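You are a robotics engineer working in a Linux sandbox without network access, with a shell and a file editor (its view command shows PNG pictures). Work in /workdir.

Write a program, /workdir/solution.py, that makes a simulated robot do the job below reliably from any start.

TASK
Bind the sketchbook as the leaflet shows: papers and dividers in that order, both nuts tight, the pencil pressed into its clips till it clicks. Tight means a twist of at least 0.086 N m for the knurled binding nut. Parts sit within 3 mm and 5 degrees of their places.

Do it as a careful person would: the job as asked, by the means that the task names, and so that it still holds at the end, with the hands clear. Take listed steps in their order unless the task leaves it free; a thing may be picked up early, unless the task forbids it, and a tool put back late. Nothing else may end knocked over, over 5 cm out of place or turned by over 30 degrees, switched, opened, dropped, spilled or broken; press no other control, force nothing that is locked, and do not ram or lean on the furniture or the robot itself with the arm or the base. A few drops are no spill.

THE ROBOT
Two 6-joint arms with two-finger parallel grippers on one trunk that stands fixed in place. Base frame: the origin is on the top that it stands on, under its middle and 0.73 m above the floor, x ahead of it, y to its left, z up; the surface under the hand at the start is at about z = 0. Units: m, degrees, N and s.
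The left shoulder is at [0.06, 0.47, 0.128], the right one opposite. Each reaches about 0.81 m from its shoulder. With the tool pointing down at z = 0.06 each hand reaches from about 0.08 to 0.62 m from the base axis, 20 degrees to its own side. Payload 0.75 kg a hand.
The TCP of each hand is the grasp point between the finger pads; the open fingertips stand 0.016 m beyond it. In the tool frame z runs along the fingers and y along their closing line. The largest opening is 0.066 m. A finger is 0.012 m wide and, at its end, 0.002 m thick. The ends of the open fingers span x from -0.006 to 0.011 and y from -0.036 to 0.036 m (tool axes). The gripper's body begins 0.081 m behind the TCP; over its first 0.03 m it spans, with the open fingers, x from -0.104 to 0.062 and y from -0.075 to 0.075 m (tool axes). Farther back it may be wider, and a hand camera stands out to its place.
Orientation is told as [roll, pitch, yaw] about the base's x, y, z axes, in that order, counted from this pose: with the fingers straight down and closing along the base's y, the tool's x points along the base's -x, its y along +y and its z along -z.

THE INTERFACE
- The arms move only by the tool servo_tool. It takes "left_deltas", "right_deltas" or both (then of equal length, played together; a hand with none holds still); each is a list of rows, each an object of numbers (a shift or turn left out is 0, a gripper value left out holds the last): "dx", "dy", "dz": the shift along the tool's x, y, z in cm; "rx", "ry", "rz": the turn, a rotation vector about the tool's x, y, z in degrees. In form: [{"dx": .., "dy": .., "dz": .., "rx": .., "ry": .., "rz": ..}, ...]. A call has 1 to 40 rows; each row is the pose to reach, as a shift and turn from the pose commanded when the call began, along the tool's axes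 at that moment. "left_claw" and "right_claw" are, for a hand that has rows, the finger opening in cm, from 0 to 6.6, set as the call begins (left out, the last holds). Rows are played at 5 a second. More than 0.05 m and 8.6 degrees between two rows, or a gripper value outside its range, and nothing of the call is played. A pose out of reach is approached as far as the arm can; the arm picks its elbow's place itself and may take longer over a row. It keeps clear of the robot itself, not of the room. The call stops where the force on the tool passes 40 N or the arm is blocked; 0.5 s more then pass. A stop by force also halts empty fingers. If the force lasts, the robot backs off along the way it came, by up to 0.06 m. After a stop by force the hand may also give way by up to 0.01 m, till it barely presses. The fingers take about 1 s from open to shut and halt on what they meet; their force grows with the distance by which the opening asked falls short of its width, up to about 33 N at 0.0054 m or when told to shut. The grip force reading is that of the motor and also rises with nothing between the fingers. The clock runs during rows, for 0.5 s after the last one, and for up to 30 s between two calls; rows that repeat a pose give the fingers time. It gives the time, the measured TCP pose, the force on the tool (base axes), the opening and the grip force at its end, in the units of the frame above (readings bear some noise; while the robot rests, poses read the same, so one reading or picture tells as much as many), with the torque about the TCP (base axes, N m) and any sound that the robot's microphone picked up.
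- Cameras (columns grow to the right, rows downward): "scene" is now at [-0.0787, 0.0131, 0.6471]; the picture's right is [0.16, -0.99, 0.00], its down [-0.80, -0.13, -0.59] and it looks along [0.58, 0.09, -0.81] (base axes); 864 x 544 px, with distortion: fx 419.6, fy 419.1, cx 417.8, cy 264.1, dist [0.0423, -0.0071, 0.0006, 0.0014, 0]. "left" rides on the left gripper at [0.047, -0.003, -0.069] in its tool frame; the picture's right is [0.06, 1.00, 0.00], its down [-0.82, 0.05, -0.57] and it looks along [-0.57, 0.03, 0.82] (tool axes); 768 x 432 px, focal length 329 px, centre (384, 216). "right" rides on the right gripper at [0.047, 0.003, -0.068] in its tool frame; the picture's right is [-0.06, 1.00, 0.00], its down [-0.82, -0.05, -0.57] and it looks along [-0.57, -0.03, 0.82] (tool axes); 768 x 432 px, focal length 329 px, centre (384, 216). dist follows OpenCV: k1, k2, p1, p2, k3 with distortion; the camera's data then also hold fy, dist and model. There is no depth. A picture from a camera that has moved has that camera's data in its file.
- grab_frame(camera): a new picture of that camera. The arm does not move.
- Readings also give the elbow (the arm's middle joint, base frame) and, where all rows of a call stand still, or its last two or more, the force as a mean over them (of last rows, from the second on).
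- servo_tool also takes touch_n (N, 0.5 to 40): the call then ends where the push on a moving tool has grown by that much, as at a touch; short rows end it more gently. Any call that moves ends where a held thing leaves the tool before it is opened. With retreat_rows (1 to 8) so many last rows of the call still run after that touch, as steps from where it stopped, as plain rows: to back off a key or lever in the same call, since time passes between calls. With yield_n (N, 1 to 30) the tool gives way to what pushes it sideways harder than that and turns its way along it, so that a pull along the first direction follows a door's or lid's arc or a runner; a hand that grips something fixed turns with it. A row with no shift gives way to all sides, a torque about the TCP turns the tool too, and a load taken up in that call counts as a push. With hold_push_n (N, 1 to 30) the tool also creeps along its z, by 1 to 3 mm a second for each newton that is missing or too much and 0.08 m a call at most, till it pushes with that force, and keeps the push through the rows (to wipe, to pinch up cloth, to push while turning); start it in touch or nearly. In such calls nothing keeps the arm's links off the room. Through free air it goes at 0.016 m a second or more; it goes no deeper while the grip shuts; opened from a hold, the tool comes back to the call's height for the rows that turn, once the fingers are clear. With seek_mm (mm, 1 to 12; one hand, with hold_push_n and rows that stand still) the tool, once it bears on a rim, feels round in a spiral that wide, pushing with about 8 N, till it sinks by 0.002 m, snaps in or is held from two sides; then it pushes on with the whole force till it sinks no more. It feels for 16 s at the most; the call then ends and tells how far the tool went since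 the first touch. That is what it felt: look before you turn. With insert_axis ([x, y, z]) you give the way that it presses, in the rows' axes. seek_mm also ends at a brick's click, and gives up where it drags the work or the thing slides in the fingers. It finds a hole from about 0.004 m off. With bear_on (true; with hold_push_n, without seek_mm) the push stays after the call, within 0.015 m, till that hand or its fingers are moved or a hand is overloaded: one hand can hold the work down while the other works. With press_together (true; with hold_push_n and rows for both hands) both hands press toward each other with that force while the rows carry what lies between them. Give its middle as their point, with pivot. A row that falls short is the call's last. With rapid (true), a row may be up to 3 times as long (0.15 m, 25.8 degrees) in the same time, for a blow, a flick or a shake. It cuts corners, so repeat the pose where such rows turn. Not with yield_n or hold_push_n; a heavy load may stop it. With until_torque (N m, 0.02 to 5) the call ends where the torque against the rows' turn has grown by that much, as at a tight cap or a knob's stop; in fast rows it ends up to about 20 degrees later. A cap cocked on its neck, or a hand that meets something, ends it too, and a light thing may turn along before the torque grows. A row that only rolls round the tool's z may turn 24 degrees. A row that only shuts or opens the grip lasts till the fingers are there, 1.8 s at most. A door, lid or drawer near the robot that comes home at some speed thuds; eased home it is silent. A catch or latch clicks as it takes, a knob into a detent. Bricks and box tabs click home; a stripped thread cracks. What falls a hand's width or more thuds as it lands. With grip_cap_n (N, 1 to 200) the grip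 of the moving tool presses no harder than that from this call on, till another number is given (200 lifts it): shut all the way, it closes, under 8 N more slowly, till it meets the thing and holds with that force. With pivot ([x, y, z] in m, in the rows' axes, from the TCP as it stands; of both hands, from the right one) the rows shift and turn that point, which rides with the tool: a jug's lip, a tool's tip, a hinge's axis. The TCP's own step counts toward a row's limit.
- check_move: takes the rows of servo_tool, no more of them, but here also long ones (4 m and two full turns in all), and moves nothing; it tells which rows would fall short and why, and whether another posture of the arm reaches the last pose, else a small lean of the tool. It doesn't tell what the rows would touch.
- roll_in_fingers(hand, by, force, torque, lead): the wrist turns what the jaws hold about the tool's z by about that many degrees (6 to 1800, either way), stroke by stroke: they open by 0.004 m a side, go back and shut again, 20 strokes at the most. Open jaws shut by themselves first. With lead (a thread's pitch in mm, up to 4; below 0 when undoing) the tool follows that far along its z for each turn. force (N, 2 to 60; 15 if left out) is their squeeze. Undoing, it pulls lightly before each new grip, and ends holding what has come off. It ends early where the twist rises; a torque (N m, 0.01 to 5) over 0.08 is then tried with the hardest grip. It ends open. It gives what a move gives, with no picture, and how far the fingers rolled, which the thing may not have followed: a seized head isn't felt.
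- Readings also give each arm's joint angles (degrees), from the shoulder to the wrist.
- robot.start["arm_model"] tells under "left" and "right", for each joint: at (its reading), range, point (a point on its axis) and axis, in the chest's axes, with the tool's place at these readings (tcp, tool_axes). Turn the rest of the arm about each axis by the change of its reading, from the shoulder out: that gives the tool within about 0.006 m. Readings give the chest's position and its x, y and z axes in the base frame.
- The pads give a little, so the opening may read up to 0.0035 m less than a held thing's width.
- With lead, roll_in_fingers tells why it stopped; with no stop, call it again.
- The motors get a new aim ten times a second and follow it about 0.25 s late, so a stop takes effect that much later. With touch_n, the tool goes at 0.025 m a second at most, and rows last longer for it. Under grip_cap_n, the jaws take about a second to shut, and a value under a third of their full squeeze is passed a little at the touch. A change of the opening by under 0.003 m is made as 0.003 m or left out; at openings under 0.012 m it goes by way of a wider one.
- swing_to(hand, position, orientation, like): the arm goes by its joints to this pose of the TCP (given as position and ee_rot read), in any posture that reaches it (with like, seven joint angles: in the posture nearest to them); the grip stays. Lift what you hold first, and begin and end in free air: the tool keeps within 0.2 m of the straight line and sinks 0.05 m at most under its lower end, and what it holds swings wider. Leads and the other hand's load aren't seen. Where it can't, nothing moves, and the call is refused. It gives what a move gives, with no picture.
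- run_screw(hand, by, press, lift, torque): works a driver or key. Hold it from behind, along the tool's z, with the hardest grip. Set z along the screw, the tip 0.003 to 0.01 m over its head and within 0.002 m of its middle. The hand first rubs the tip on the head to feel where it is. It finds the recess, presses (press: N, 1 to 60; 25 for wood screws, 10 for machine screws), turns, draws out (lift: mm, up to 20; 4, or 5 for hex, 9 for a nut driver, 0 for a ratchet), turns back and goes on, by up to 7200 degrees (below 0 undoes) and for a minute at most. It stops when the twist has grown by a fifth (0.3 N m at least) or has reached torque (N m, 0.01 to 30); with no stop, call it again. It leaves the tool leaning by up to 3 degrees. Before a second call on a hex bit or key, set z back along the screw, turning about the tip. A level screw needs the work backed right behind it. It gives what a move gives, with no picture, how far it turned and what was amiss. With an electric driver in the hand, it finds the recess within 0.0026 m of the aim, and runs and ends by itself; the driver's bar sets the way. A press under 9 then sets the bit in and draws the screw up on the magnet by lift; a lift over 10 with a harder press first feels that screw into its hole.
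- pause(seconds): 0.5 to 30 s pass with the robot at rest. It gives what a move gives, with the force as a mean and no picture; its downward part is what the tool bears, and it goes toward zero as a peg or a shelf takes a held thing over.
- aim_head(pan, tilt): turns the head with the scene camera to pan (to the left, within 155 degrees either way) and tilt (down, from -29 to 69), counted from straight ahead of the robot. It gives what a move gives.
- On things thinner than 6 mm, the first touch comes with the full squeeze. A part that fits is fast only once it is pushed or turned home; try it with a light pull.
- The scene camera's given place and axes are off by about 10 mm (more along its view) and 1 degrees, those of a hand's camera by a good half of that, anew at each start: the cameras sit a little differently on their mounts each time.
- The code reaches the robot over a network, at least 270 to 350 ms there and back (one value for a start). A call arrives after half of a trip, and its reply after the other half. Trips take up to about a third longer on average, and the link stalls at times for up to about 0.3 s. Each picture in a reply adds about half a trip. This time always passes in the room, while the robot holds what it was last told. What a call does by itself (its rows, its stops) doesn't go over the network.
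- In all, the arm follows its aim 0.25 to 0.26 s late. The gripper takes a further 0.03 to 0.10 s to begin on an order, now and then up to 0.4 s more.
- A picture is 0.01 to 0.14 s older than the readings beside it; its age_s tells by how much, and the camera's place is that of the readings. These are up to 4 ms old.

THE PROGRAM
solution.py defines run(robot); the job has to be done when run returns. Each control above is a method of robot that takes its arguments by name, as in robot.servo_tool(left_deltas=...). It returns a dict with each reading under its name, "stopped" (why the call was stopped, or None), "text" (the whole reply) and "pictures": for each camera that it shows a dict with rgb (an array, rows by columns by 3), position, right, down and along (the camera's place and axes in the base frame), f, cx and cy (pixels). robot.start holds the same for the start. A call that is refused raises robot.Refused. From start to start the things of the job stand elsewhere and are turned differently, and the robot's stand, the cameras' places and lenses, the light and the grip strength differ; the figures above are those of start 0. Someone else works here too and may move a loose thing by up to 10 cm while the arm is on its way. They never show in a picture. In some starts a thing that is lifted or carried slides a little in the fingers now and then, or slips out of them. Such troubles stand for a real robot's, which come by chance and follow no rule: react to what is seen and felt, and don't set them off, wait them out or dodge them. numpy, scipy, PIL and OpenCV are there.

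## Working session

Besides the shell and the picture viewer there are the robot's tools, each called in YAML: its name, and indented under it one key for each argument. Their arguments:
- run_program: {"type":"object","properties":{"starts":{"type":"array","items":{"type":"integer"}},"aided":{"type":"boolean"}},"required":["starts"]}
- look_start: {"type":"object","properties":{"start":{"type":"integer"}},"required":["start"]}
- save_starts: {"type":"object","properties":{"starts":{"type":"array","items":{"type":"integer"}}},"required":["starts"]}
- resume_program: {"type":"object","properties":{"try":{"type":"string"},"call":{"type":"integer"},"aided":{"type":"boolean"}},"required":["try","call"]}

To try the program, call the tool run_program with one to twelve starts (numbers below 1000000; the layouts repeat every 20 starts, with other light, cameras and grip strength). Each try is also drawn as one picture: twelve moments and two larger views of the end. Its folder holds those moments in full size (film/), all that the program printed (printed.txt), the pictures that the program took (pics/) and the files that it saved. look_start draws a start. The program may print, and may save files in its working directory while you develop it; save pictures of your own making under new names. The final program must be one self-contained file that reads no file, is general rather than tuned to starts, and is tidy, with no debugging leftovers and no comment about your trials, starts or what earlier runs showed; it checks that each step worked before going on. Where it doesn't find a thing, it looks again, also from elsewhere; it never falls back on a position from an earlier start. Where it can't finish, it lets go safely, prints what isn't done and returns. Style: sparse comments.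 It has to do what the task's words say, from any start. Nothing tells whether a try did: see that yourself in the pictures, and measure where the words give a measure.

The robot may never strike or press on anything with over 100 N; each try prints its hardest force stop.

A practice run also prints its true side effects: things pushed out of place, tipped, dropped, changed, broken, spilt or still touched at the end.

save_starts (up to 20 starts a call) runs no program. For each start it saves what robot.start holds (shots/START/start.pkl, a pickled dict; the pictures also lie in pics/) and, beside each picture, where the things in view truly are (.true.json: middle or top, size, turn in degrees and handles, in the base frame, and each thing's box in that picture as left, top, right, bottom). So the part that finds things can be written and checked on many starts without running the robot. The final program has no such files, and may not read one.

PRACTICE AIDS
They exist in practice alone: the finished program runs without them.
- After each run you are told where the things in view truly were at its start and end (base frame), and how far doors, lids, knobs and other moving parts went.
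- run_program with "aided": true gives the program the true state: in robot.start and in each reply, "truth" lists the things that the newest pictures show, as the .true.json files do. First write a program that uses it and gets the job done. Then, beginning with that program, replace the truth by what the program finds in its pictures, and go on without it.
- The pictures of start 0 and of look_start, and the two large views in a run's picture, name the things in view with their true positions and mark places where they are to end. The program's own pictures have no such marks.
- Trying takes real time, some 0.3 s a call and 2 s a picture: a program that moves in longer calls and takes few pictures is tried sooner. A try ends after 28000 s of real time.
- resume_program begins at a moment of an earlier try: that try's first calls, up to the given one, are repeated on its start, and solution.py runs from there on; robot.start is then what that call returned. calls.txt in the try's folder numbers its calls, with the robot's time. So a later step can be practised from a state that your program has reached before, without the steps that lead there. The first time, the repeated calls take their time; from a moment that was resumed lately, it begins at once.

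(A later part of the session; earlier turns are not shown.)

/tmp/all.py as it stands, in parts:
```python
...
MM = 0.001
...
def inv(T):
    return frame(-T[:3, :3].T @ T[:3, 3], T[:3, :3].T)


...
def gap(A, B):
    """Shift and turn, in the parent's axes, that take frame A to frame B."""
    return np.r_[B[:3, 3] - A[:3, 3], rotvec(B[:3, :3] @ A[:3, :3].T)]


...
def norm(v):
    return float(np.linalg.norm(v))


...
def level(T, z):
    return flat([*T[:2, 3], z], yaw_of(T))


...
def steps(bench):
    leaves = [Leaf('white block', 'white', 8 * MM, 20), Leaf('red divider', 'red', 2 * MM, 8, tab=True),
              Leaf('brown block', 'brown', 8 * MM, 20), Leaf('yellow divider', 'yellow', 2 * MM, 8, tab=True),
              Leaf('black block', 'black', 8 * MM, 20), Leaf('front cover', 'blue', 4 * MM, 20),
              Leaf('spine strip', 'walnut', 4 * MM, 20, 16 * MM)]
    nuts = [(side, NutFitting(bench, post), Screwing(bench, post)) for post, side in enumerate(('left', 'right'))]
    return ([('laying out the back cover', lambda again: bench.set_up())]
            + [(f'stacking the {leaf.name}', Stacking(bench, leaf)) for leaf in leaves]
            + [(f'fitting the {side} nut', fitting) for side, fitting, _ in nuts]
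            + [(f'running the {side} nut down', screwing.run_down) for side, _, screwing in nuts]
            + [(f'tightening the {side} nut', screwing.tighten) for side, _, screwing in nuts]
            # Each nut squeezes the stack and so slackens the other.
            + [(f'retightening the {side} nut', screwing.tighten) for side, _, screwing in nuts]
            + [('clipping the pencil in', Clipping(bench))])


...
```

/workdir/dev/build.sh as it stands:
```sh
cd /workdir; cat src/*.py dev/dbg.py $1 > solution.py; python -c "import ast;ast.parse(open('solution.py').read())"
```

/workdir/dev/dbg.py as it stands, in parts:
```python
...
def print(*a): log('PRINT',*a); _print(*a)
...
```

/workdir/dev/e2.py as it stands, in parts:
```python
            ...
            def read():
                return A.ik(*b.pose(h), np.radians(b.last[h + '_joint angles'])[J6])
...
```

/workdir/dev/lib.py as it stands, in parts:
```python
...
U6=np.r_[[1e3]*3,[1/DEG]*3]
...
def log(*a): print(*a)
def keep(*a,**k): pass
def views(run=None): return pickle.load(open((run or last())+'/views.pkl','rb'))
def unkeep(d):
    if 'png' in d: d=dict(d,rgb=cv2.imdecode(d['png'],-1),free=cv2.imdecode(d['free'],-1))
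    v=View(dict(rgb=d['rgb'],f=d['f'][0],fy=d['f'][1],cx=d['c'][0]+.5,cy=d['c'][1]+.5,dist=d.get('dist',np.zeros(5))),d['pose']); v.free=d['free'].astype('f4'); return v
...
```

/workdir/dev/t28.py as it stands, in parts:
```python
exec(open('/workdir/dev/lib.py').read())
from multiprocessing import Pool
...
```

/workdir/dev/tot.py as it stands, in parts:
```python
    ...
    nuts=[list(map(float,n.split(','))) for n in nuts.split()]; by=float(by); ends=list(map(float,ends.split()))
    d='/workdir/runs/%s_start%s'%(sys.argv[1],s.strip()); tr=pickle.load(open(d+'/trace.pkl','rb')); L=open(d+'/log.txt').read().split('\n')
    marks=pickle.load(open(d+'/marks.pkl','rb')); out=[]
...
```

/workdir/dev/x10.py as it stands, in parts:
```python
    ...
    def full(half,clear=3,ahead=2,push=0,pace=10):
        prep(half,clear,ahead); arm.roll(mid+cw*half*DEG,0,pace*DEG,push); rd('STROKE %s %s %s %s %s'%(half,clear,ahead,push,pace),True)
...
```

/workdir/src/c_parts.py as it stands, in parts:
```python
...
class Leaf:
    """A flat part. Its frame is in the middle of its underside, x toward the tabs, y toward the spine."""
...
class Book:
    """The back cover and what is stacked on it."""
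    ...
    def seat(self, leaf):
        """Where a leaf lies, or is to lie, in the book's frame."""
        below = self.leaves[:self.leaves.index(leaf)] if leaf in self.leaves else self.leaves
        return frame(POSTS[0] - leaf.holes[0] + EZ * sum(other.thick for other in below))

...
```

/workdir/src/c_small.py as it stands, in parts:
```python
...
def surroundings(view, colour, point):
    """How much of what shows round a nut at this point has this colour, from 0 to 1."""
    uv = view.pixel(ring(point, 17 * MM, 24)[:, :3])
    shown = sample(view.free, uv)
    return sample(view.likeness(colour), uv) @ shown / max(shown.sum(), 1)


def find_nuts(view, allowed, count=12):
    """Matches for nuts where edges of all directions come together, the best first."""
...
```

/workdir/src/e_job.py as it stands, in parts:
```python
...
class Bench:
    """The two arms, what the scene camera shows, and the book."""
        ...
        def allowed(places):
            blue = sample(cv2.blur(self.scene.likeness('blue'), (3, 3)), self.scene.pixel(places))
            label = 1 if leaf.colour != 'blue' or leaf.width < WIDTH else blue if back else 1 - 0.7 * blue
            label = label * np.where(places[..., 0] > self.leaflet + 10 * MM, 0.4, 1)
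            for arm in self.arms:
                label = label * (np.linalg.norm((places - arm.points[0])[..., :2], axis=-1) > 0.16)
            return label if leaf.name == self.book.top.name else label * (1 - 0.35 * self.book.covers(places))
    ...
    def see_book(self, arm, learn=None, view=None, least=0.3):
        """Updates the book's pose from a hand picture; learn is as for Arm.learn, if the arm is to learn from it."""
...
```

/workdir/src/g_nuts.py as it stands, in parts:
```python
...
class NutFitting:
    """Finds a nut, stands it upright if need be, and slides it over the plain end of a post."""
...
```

View /workdir/v/a.png

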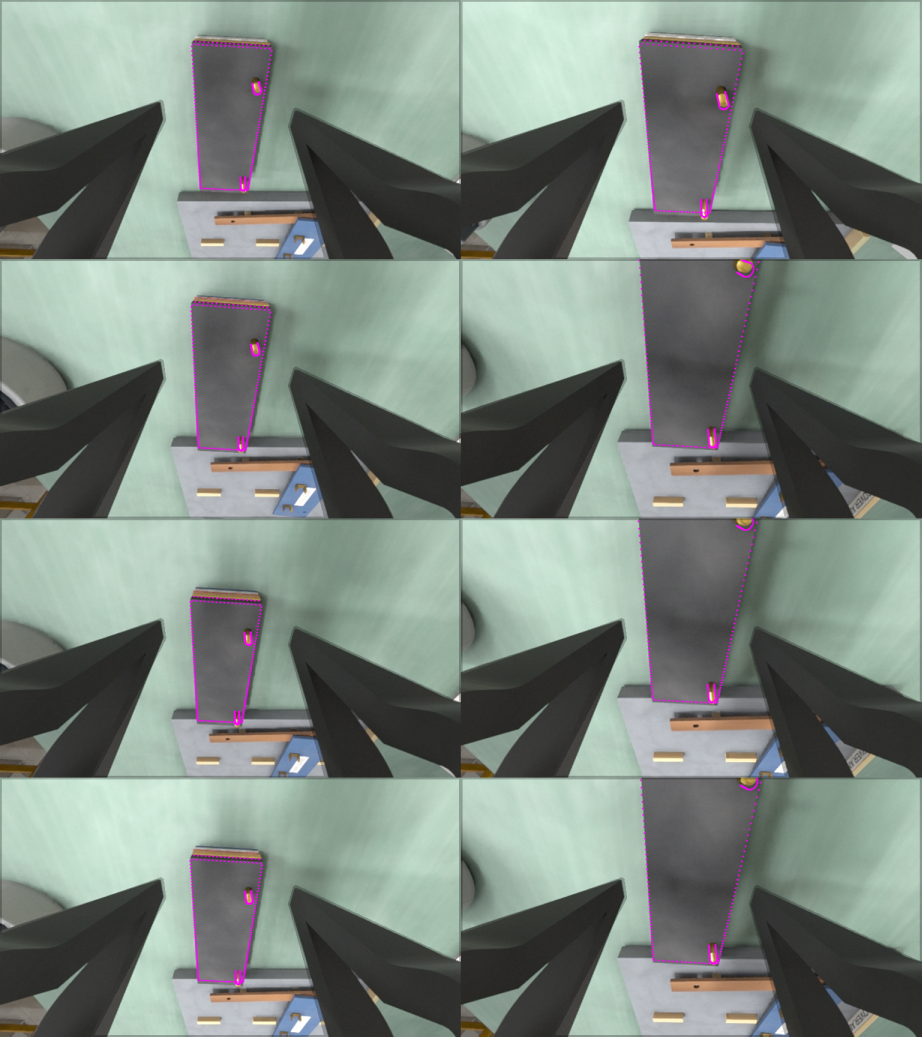

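```bash
cd /workdir && cat > /tmp/tr.py <<'E'
exec(open('/workdir/dev/lib.py').read())
import re
from multiprocessing import Pool
cv2.setNumThreads(1)
def LV(): return [Leaf('white block', 'white', 8 * MM, 20), Leaf('red divider', 'red', 2 * MM, 8, tab=True),Leaf('brown block', 'brown', 8 * MM, 20), Leaf('yellow divider', 'yellow', 2 * MM, 8, tab=True),Leaf('black block', 'black', 8 * MM, 20), Leaf('front cover', 'blue', 4 * MM, 20),Leaf('spine strip', 'walnut', 4 * MM, 20, 16 * MM)]
class A: errors=np.zeros(15)
def job(run):
    out=[]; global log
    t=open(run+'/log.txt').read(); L=float(re.findall(r'leaflet\s+([\d.]+)',t)[-1])*MM
    B=Bench.__new__(Bench); B.leaflet=L; n=0
    for i,d in enumerate(views(run)):
        if (d['tag']=='book' and d['n']>1 and not d['nuts']) or d['tag']=='lies':
            b=Book(); lv=LV()
            if d['tag']=='lies':
                k=[l.name for l in lv].index(d['leaf']); b.leaves+=lv[:k+1]; T=level(d['T']@inv(b.seat(lv[k])),0)
            else: b.leaves+=lv[:d['n']-1]; T=level(d['T'],0)
            b.pose=T; B.book=b; L_=[]; log=lambda *a:L_.append(a); n+=1
            try: B.see_book(A,view=unkeep(d)); e=gap(T,b.pose)*U6
            except Trouble: e=np.full(6,99.)
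            if L_[0][0]=='SLID' or norm(e[:2])>3: out.append(('book',i,d['tag'],len(b.leaves),L_[0] if L_[0][0]=='SLID' else '',e))
        if d['tag']=='inspect' and d['T'][0,3]>L-0.06:
            B.book=None; N=NutFitting(B,0); v=unkeep(d); p=d['T'][:3,3]
            out.append(('inspect',i,p*1e3,L*1e3,N.allowed(v,p),surroundings(v,'table',p),surroundings(v,'white',p)))
            for j in range(i-1,max(0,i-14),-1):
                e=views_[j] if 0 else None
    vs=views(run); far=[d['T'][:3,3] for d in vs if d['tag']=='take' and d['T'][0,3]>L-0.06]
    for p in far[:1]:
        for i,d in enumerate(vs):
            if d['tag']=='scan' and d['pose'][0,3]>0.28:
                B.book=None; N=NutFitting(B,0); m=sorted(find_nuts(unkeep(d),N.allowed),key=lambda m:-m[0])
                out.append(('scan',i,p*1e3,[(k,round(s,2)) for k,(s,T) in enumerate(m) if norm((T[:3,3]-p)[:2])<0.025]))
    return run,n,out
runs=[r for r in sorted(glob.glob('/workdir/runs/04[48]_start*')) if os.path.exists(r+'/views.pkl')]
with Pool(min(8,os.cpu_count())) as P:
    for run,n,out in P.imap(job,runs):
        print(run[-11:],n)
        for o in out: print('   ',*o)
E
nproc; time python /tmp/tr.py
```

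```text
2
044_start33 7
    book 44 lies 6 ('SLID', 0.5905511811023622, 0.8492462311557789, np.float32(1.7887833), array([ -0.24, -50.87,  -0.2 ,  -0.09,  -0.29,   0.1 ])) [ 0.06 -0.56  0.    0.    0.    0.05]
    book 57 lies 8  [-2.28  2.34  0.    0.    0.   -0.43]
044_start52 7
    book 44 lies 6 ('SLID', 0.552, 0.8769230769230769, np.float32(1.6104499), array([ -1.59, -50.43,  -0.33,   0.16,  -0.47,   0.01])) [-0.02 -0.43  0.    0.    0.   -0.01]
044_start53 7
    book 41 lies 6 ('SLID', 0.5454545454545454, 0.8095238095238095, np.float32(1.6147437), array([ -0.1 , -48.59,  -0.11,  -0.03,   1.16,   0.05])) [-0.75 -0.14  0.    0.    0.    0.03]
    book 54 lies 8  [1.14 3.94 0.   0.   0.   0.01]
044_start54 9
    book 42 lies 6 ('SLID', 0.6115107913669064, 0.2931937172774869, np.float32(0.9632406), array([ -3.41, -21.1 ,   0.32,  -0.36,   0.1 ,   1.27])) [-0.13  5.77  0.    0.    0.    0.01]
    book 43 lies 6 ('SLID', 0.648, 0.2864583333333333, np.float32(1.0057929), array([ -4.09, -46.13,   0.09,  -0.4 ,   0.25,   1.07])) [ 1.04 42.91  0.    0.    0.    0.09]
    book 44 lies 6 ('SLID', 0.5409836065573771, 0.8290155440414507, np.float32(1.6655827), array([ -1.01, -49.32,  -0.29,  -0.08,  -0.71,   0.06])) [-0.26 -3.85  0.    0.    0.    0.04]
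    inspect 78 [507.04 326.99   8.5 ] 530.0 True 0.833232 3.972786e-06
    inspect 79 [506.34 326.99   8.5 ] 530.0 True 0.783704 5.6934783e-07
    scan 60 [506.34 327.06   9.08] []
    scan 61 [506.34 327.06   9.08] []
    scan 70 [506.34 327.06   9.08] []
    scan 71 [506.34 327.06   9.08] [(1, 0.33)]
044_start55 7
    book 44 lies 6 ('SLID', 0.5968992248062015, 0.883248730964467, np.float32(1.6922747), array([ -0.06, -50.07,  -0.27,   0.09,  -0.11,   0.01])) [-1.12  0.5   0.    0.    0.   -0.02]
044_start56 11
    book 15 lies 2 ('SLID', 0.32786885245901637, 0.2079207920792079, np.float32(8.2415914e-05), array([-16.77, -54.05,  -0.81,  -0.15,   0.19,   0.18])) [99. 99. 99. 99. 99. 99.]
    book 34 lies 4 ('SLID', 0.34579439252336447, 0.3177083333333333, np.float32(0.025929846), array([ -1.59, -55.17,   0.52,  -0.04,   0.1 ,   0.22])) [99. 99. 99. 99. 99. 99.]
    book 60 lies 6 ('SLID', 0.5528455284552846, 0.6230366492146597, np.float32(1.298928), array([ -1.83, -53.36,  -1.65,  -0.8 ,  -0.43,   0.13])) [ 0.43 -1.92  0.    0.    0.    0.39]
044_start57 9
    book 25 lies 3 ('SLID', 0.5704697986577181, 0.9213973799126638, np.float32(1.7323371), array([-0.16, 35.9 , -0.18, -0.31,  1.05,  0.02])) [99. 99. 99. 99. 99. 99.]
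    book 53 lies 6 ('SLID', 0.5693430656934306, 0.8290155440414507, np.float32(1.7185764), array([ -0.73, -26.37,   0.06,   0.06,   1.13,   0.03])) [-0.82  0.03  0.    0.    0.   -0.  ]
044_start58 9
    book 43 lies 6 ('SLID', 0.35185185185185186, 0.2994011976047904, np.float32(0.49085602), array([-1.  , 48.06,  0.01,  0.1 ,  0.06,  0.3 ])) [99. 99. 99. 99. 99. 99.]
    book 52 lies 6 ('SLID', 0.6611570247933884, 0.8541666666666666, np.float32(1.8356047), array([ -0.56, -49.25,  -0.1 ,  -0.07,  -0.16,   0.05])) [-0.03 -0.19  0.    0.    0.    0.02]
    inspect 79 [465.66 365.12   8.5 ] 478.00000000000006 True 0.78327036 1.4193219e-05
    inspect 80 [465.66 365.12   8.5 ] 478.00000000000006 True 0.6887264 1.8430054e-06
    scan 67 [466.02 364.96   7.98] []
    scan 68 [466.02 364.96   7.98] [(0, 0.62)]
    scan 77 [466.02 364.96   7.98] []
    scan 78 [466.02 364.96   7.98] [(0, 0.63), (8, 0.13)]
044_start59 7
    book 47 lies 6 ('SLID', 0.664, 0.8756476683937824, np.float32(1.6898341), array([ -0.34, -48.28,  -0.21,   0.14,   0.18,  -0.01])) [-0.18 -0.33  0.    0.    0.   -0.04]
    inspect 76 [489.79 188.59  28.3 ] 476.00000000000006 True 0.47275975 0.33390856
    inspect 77 [489.71 184.16  10.3 ] 476.00000000000006 True 0.5904932 0.30043513
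    inspect 78 [430.89 369.32  10.3 ] 476.00000000000006 True 0.3103167 0.16653875
    inspect 79 [430.89 370.02  10.3 ] 476.00000000000006 True 0.3296062 0.19418001
    inspect 80 [430.89 371.42  10.3 ] 476.00000000000006 True 0.40783218 0.05227096
    inspect 81 [430.89 370.72  10.3 ] 476.00000000000006 True 0.24604028 0.14115256
    inspect 82 [446.83 126.34  10.86] 476.00000000000006 True 0.6565511 0.00064270623
    inspect 83 [446.83 126.34  10.86] 476.00000000000006 True 0.6903321 1.04562e-05
    inspect 84 [446.83 126.34  10.86] 476.00000000000006 True 0.64381105 1.748307e-05
    scan 62 [445.56 124.12  10.68] [(1, 0.34)]
    scan 63 [445.56 124.12  10.68] [(3, 0.29)]
    scan 74 [445.56 124.12  10.68] [(1, 0.34)]
    scan 75 [445.56 124.12  10.68] [(1, 0.3)]
044_start69 9
    book 21 lies 2 ('SLID', 0.2785714285714286, 0.17314487632508835, np.float32(0.00012560471), array([  4.04, -55.52,   0.07,  -0.03,   0.07,  -0.53])) [99. 99. 99. 99. 99. 99.]
    book 59 lies 6 ('SLID', 0.33587786259541985, 0.4824120603015075, np.float32(1.1325854), array([ -2.59, -46.  ,  -0.12,   0.27,  -0.48,   1.93])) [ 0.15 -0.29  0.    0.    0.    0.97]
    book 60 lies 6 ('SLID', 0.5639097744360902, 0.8457943925233645, np.float32(1.6116983), array([ -0.08, -48.02,  -0.18,   0.09,  -0.89,  -0.  ])) [ 0.33  0.02  0.    0.    0.   -0.01]
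044_start74 8
    book 42 lies 6 ('SLID', 0.632, 0.7875647668393783, np.float32(1.6674674), array([ -0.47, -47.61,  -0.24,   0.15,  -0.57,  -0.  ])) [ 0.   -0.56  0.    0.    0.    0.01]
    inspect 77 [507.33 329.35   8.5 ] 530.0 True 0.80603606 8.122836e-06
    inspect 78 [507.33 329.35   8.5 ] 530.0 True 0.7649994 8.276552e-07
    scan 57 [507.22 330.07   9.06] []
    scan 58 [507.22 330.07   9.06] [(0, 0.45)]
    scan 65 [507.22 330.07   9.06] []
    scan 66 [507.22 330.07   9.06] [(0, 0.5)]
    scan 75 [507.22 330.07   9.06] [(9, 0.21)]
    scan 76 [507.22 330.07   9.06] [(0, 0.49)]
044_start79 7
    book 45 lies 6 ('SLID', 0.536, 0.8900523560209425, np.float32(1.7188542), array([  0.04, -47.72,  -0.34,   0.2 ,  -0.35,   0.06])) [-0.04 -0.56  0.    0.    0.    0.06]
    inspect 82 [438.13 373.73  28.3 ] 490.0 True 0.47976068 0.120379366
    inspect 83 [439.45 369.46  10.3 ] 490.0 True 0.32799086 0.111311935
    inspect 84 [431.75 370.16  10.3 ] 490.0 True 0.3305302 0.05502594
    inspect 85 [431.75 370.16  10.3 ] 490.0 True 0.24584796 0.18466651
    inspect 86 [492.68 180.79  28.3 ] 490.0 True 0.5343384 0.2818804
    inspect 87 [492.24 175.11  10.3 ] 490.0 True 0.78972787 0.035181556
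    inspect 88 [447.87 126.06  10.86] 490.0 True 0.64766425 6.880478e-05
    inspect 89 [447.87 126.06  10.86] 490.0 True 0.6557844 0.011770361
    inspect 90 [447.87 126.06  10.86] 490.0 True 0.65896916 2.937702e-05
    inspect 91 [447.87 126.06  10.86] 490.0 True 0.65285355 0.0056114965
    scan 64 [447.11 124.1   10.49] [(1, 0.39)]
    scan 65 [447.11 124.1   10.49] [(3, 0.33)]
    scan 80 [447.11 124.1   10.49] [(1, 0.32)]
    scan 81 [447.11 124.1   10.49] [(4, 0.32)]
048_start60 7
    book 44 lies 6 ('SLID', 0.5968992248062015, 0.8375634517766497, np.float32(1.6762676), array([ -1.03, -47.2 ,  -0.35,   0.22,  -0.36,   0.03])) [-0.07 -0.53  0.    0.    0.    0.03]
048_start61 8
    book 43 lies 6 ('SLID', 0.5845070422535211, 0.7918781725888325, np.float32(1.6667595), array([ -1.2 , -26.45,   0.19,  -0.17,   0.58,   0.04])) [-0.47  0.4   0.    0.    0.    0.02]
048_start62 8
    book 43 lies 6 ('SLID', 0.5748031496062992, 0.8375634517766497, np.float32(1.7065505), array([  0.43, -49.22,  -0.21,   0.19,  -0.29,   0.05])) [-0.06 -0.6   0.    0.    0.    0.02]
048_start63 7
    book 42 lies 6 ('SLID', 0.624, 0.9067357512953368, np.float32(1.7808163), array([  0.21, -48.84,  -0.72,  -0.14,  -1.13,   0.07])) [ 0.15 -0.41  0.    0.    0.    0.04]
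048_start64 7
    book 44 lies 6 ('SLID', 0.6209677419354839, 0.844559585492228, np.float32(1.6699166), array([ -0.16, -49.98,  -0.2 ,   0.17,  -0.19,   0.03])) [-0.03 -0.6   0.    0.    0.    0.01]
048_start65 9
    book 30 lies 4  [99. 99. 99. 99. 99. 99.]
    book 31 lies 4 ('SLID', 0.43014705882352944, 0.22317596566523606, np.float32(0.8779234), array([-5.12, 32.92,  0.22, -0.18,  0.16, -0.02])) [ -1.07 -29.24   0.     0.     0.    -0.33]
    book 52 lies 6 ('SLID', 0.6170212765957447, 0.8358974358974359, np.float32(1.7546221), array([ -0.34, -27.3 ,  -0.48,   0.2 ,  -0.43,   0.03])) [-0.05 -0.49  0.    0.    0.    0.05]
048_start66 9
    book 40 lies 6 ('SLID', 0.2737430167597765, 0.29411764705882354, np.float32(0.014314054), array([ 11.93, -39.08,  -1.  ,  -0.31,  -0.02,   0.32])) [99. 99. 99. 99. 99. 99.]
    book 50 lies 6 ('SLID', 0.536, 0.8871794871794871, np.float32(1.6789647), array([ -0.21, -47.71,  -0.26,   0.11,   0.23,   0.06])) [-0.29 -0.4   0.    0.    0.    0.01]
    book 63 lies 8  [-2.11 -3.23  0.    0.    0.   -0.12]
048_start67 7
    book 44 lies 6 ('SLID', 0.6141732283464567, 0.8333333333333334, np.float32(1.6922209), array([ -0.19, -48.9 ,  -0.33,   0.41,  -0.79,  -0.07])) [ 0.05 -0.25  0.    0.    0.    0.  ]
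    inspect 73 [506.52 114.87   8.5 ] 536.0 True 0.71634585 4.9677398e-12
    inspect 74 [506.52 115.57   8.5 ] 536.0 True 0.71384364 6.4302265e-11
    scan 59 [505.86 114.44   8.48] []
    scan 60 [505.86 114.44   8.48] [(0, 0.59)]
    scan 71 [505.86 114.44   8.48] []
    scan 72 [505.86 114.44   8.48] [(0, 0.56)]
048_start68 7
048_start70 2
    book 18 lies 2 ('SLID', 0.3607142857142857, 0.12552301255230125, np.float32(0.66996825), array([ 4.4 , 48.73, -0.5 ,  0.  , -0.25,  0.42])) [99. 99. 99. 99. 99. 99.]
    book 19 lies 2 ('SLID', 0.3964285714285714, 0.1518987341772152, np.float32(0.64082736), array([ 2.7 , 48.67,  2.08, -0.46, -0.04, -0.32])) [99. 99. 99. 99. 99. 99.]
048_start71 7
    book 45 lies 6 ('SLID', 0.5984251968503937, 0.9025641025641026, np.float32(1.7622508), array([ -1.11, -48.1 ,  -0.35,   0.06,  -0.69,   0.04])) [ 0.13 -0.5   0.    0.    0.    0.02]
048_start73 8
    book 15 lies 2 ('SLID', 0.20503597122302158, 0.14963503649635038, np.float32(0.10444628), array([ -9.72, -37.54,  -0.92,   0.19,  -0.14,  -1.03])) [99. 99. 99. 99. 99. 99.]
    book 51 lies 6 ('SLID', 0.5590551181102362, 0.8256410256410256, np.float32(1.6884152), array([  0.35, -47.87,  -0.08,   0.03,   0.69,   0.01])) [-0.49 -0.1   0.    0.    0.    0.01]
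real	1m0.219s
user	1m48.718s
sys	0m1.077s
```

```bash
cd /workdir && python dev/final.py && cp solution.py dev/final_053.py && rm -rf dev/src_053 && cp -r src dev/src_053 && diff dev/final_051.py dev/final_053.py; sh dev/build.sh; tail -5 solution.py
```

```text
used once: []
unused in run_down {'again'}
unused in tighten {'again'}
unused in __call__ {'again'}
undefined: set()
1887 lines; longest 127 ; >125: 1
492c492
<     def find_posts(self, view, near, half=14 * MM):
---
>     def find_posts(self, view, near, half=14 * MM, along=0.0):
494,495c494,495
<         steps = np.arange(-half, half + 1e-6, 0.5 * MM)
<         shifts = np.stack(np.broadcast_arrays(steps[:, None], steps[None], 0.0), -1).reshape(-1, 1, 3)
---
>         lengthwise, across = (np.arange(-reach, reach + 1e-6, 0.5 * MM) for reach in (half + along, half))
>         shifts = np.stack(np.broadcast_arrays(lengthwise[:, None], across[None], 0.0), -1).reshape(-1, 1, 3)
503c503
<             scores.append((match / np.maximum(shown.sum(1), 0.6 * len(rows))).reshape(len(steps), -1))
---
>             scores.append((match / np.maximum(shown.sum(1), 0.6 * len(rows))).reshape(len(lengthwise), -1))
505c505
<         best, ys = [score[row].max() for score in scores], [steps[np.argmax(score[row])] for score in scores]
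---
>         best, ys = [score[row].max() for score in scores], [across[np.argmax(score[row])] for score in scores]
509c509
<         return best, near @ flat([steps[row] + yaw * POSTS[0, 1], np.mean(ys), 0], yaw)
---
>         return best, near @ flat([lengthwise[row] + yaw * POSTS[0, 1], np.mean(ys), 0], yaw)
597a598,604
> def surroundings(view, colour, point):
>     """How much of what shows round a nut at this point has this colour, from 0 to 1."""
>     uv = view.pixel(ring(point, 17 * MM, 24)[:, :3])
>     shown = sample(view.free, uv)
>     return sample(view.likeness(colour), uv) @ shown / max(shown.sum(), 1)
> 
> 
607,609c614,616
<     white = view.likeness('white')
<     places = [p for p in places if allowed(p) and sample(white, view.pixel(ring(p, 17 * MM, 16)[:, :3])).mean() < 0.5]
<     return [match_nut([view], p, 10 * MM, 24) for p in places[:count]]
---
>     places = [p for p in places if allowed(view, p) and surroundings(view, 'white', p) < 0.5]
>     matches = [match_nut([view], p, 10 * MM, 24) for p in places[:count]]
>     return [(score, pose) for score, pose in matches if allowed(view, pose[:3, 3])]
1090,1091c1097,1104
<         found = max((book.fit(view, T @ inv(seat), room) for T in ways),
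<                     key=lambda f: sum(book.find_posts(view, f.pose, 3 * MM)[0]))
---
> 
>         def posts(found):
>             return sum(book.find_posts(view, found.pose, 3 * MM)[0])
>         found = max((book.fit(view, T @ inv(seat), room) for T in ways), key=posts)
>         if len(book.leaves) > 1 and not book.nuts and posts(found) < 0.3:
>             # Sheen can hide the colour of the top leaf's end; the posts then tell where the book lies along its length.
>             slid = book.fit_posts(view, book.find_posts(view, found.pose, 6 * MM, 50 * MM)[1], room)
>             found = slid if posts(slid) > 0.3 and slid.share > found.share else found
1367,1368c1380,1381
< LANES = [(0, 0.2, (0.14, 0.25, 0.36, 0.45)), (0, 0.03, (0.14, 0.25, 0.36)), (0, 0.37, (0.25, 0.36, 0.45)),
<          (1, -0.2, (0.14, 0.25, 0.36, 0.45))]
---
> LANES = [(0, 0.2, (0.11, 0.23, 0.35, 0.45)), (0, 0.03, (0.14, 0.25, 0.36)), (0, 0.37, (0.25, 0.36, 0.45)),
>          (1, -0.2, (0.11, 0.23, 0.35, 0.45))]
1402a1416,1421
>     def allowed(self, view, point):
>         """Whether a nut can lie here. Near the leaflet, which has nuts drawn on it, some table must show round it."""
>         beyond = point[0] - self.bench.leaflet
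>         on_leaflet = beyond > -0.035 and (surroundings(view, 'table', point) < 0.1 or surroundings(view, 'white', point) > 0.4)
>         return point[0] > 0.04 and abs(point[1]) < 0.55 and beyond < 0.06 and not on_leaflet
> 
1405,1407d1423
< 
<         def allowed(p):
<             return 0.04 < p[0] < bench.leaflet + 0.06 and abs(p[1]) < 0.55
1415c1431
<                               for score, T in find_nuts(view, allowed)]
---
>                               for score, T in find_nuts(view, self.allowed)]
1431c1447
<             if bench.fits(arm, goal, max(bench.leaflet - 10 * MM, near[0] + 10 * MM)):
---
>             if bench.fits(arm, goal, max(bench.leaflet - 25 * MM, near[0])):
1435a1452
>                 score *= self.allowed(views[-1], near)
    except BaseException:
        import traceback; LOG.append(traceback.format_exc()); raise
    finally:
        open('times.txt','w').write('\n'.join(TIMES)+'\n'); LOG.append('wall %s %s'%(time.ctime(T0),time.ctime()))
        pickle.dump(MARKS,open('marks.pkl','wb')); pickle.dump(TRACE,open('trace.pkl','wb')); pickle.dump(SAVE,open('views.pkl','wb')); open('log.txt','w').write('\n'.join(LOG)+'\n')
```

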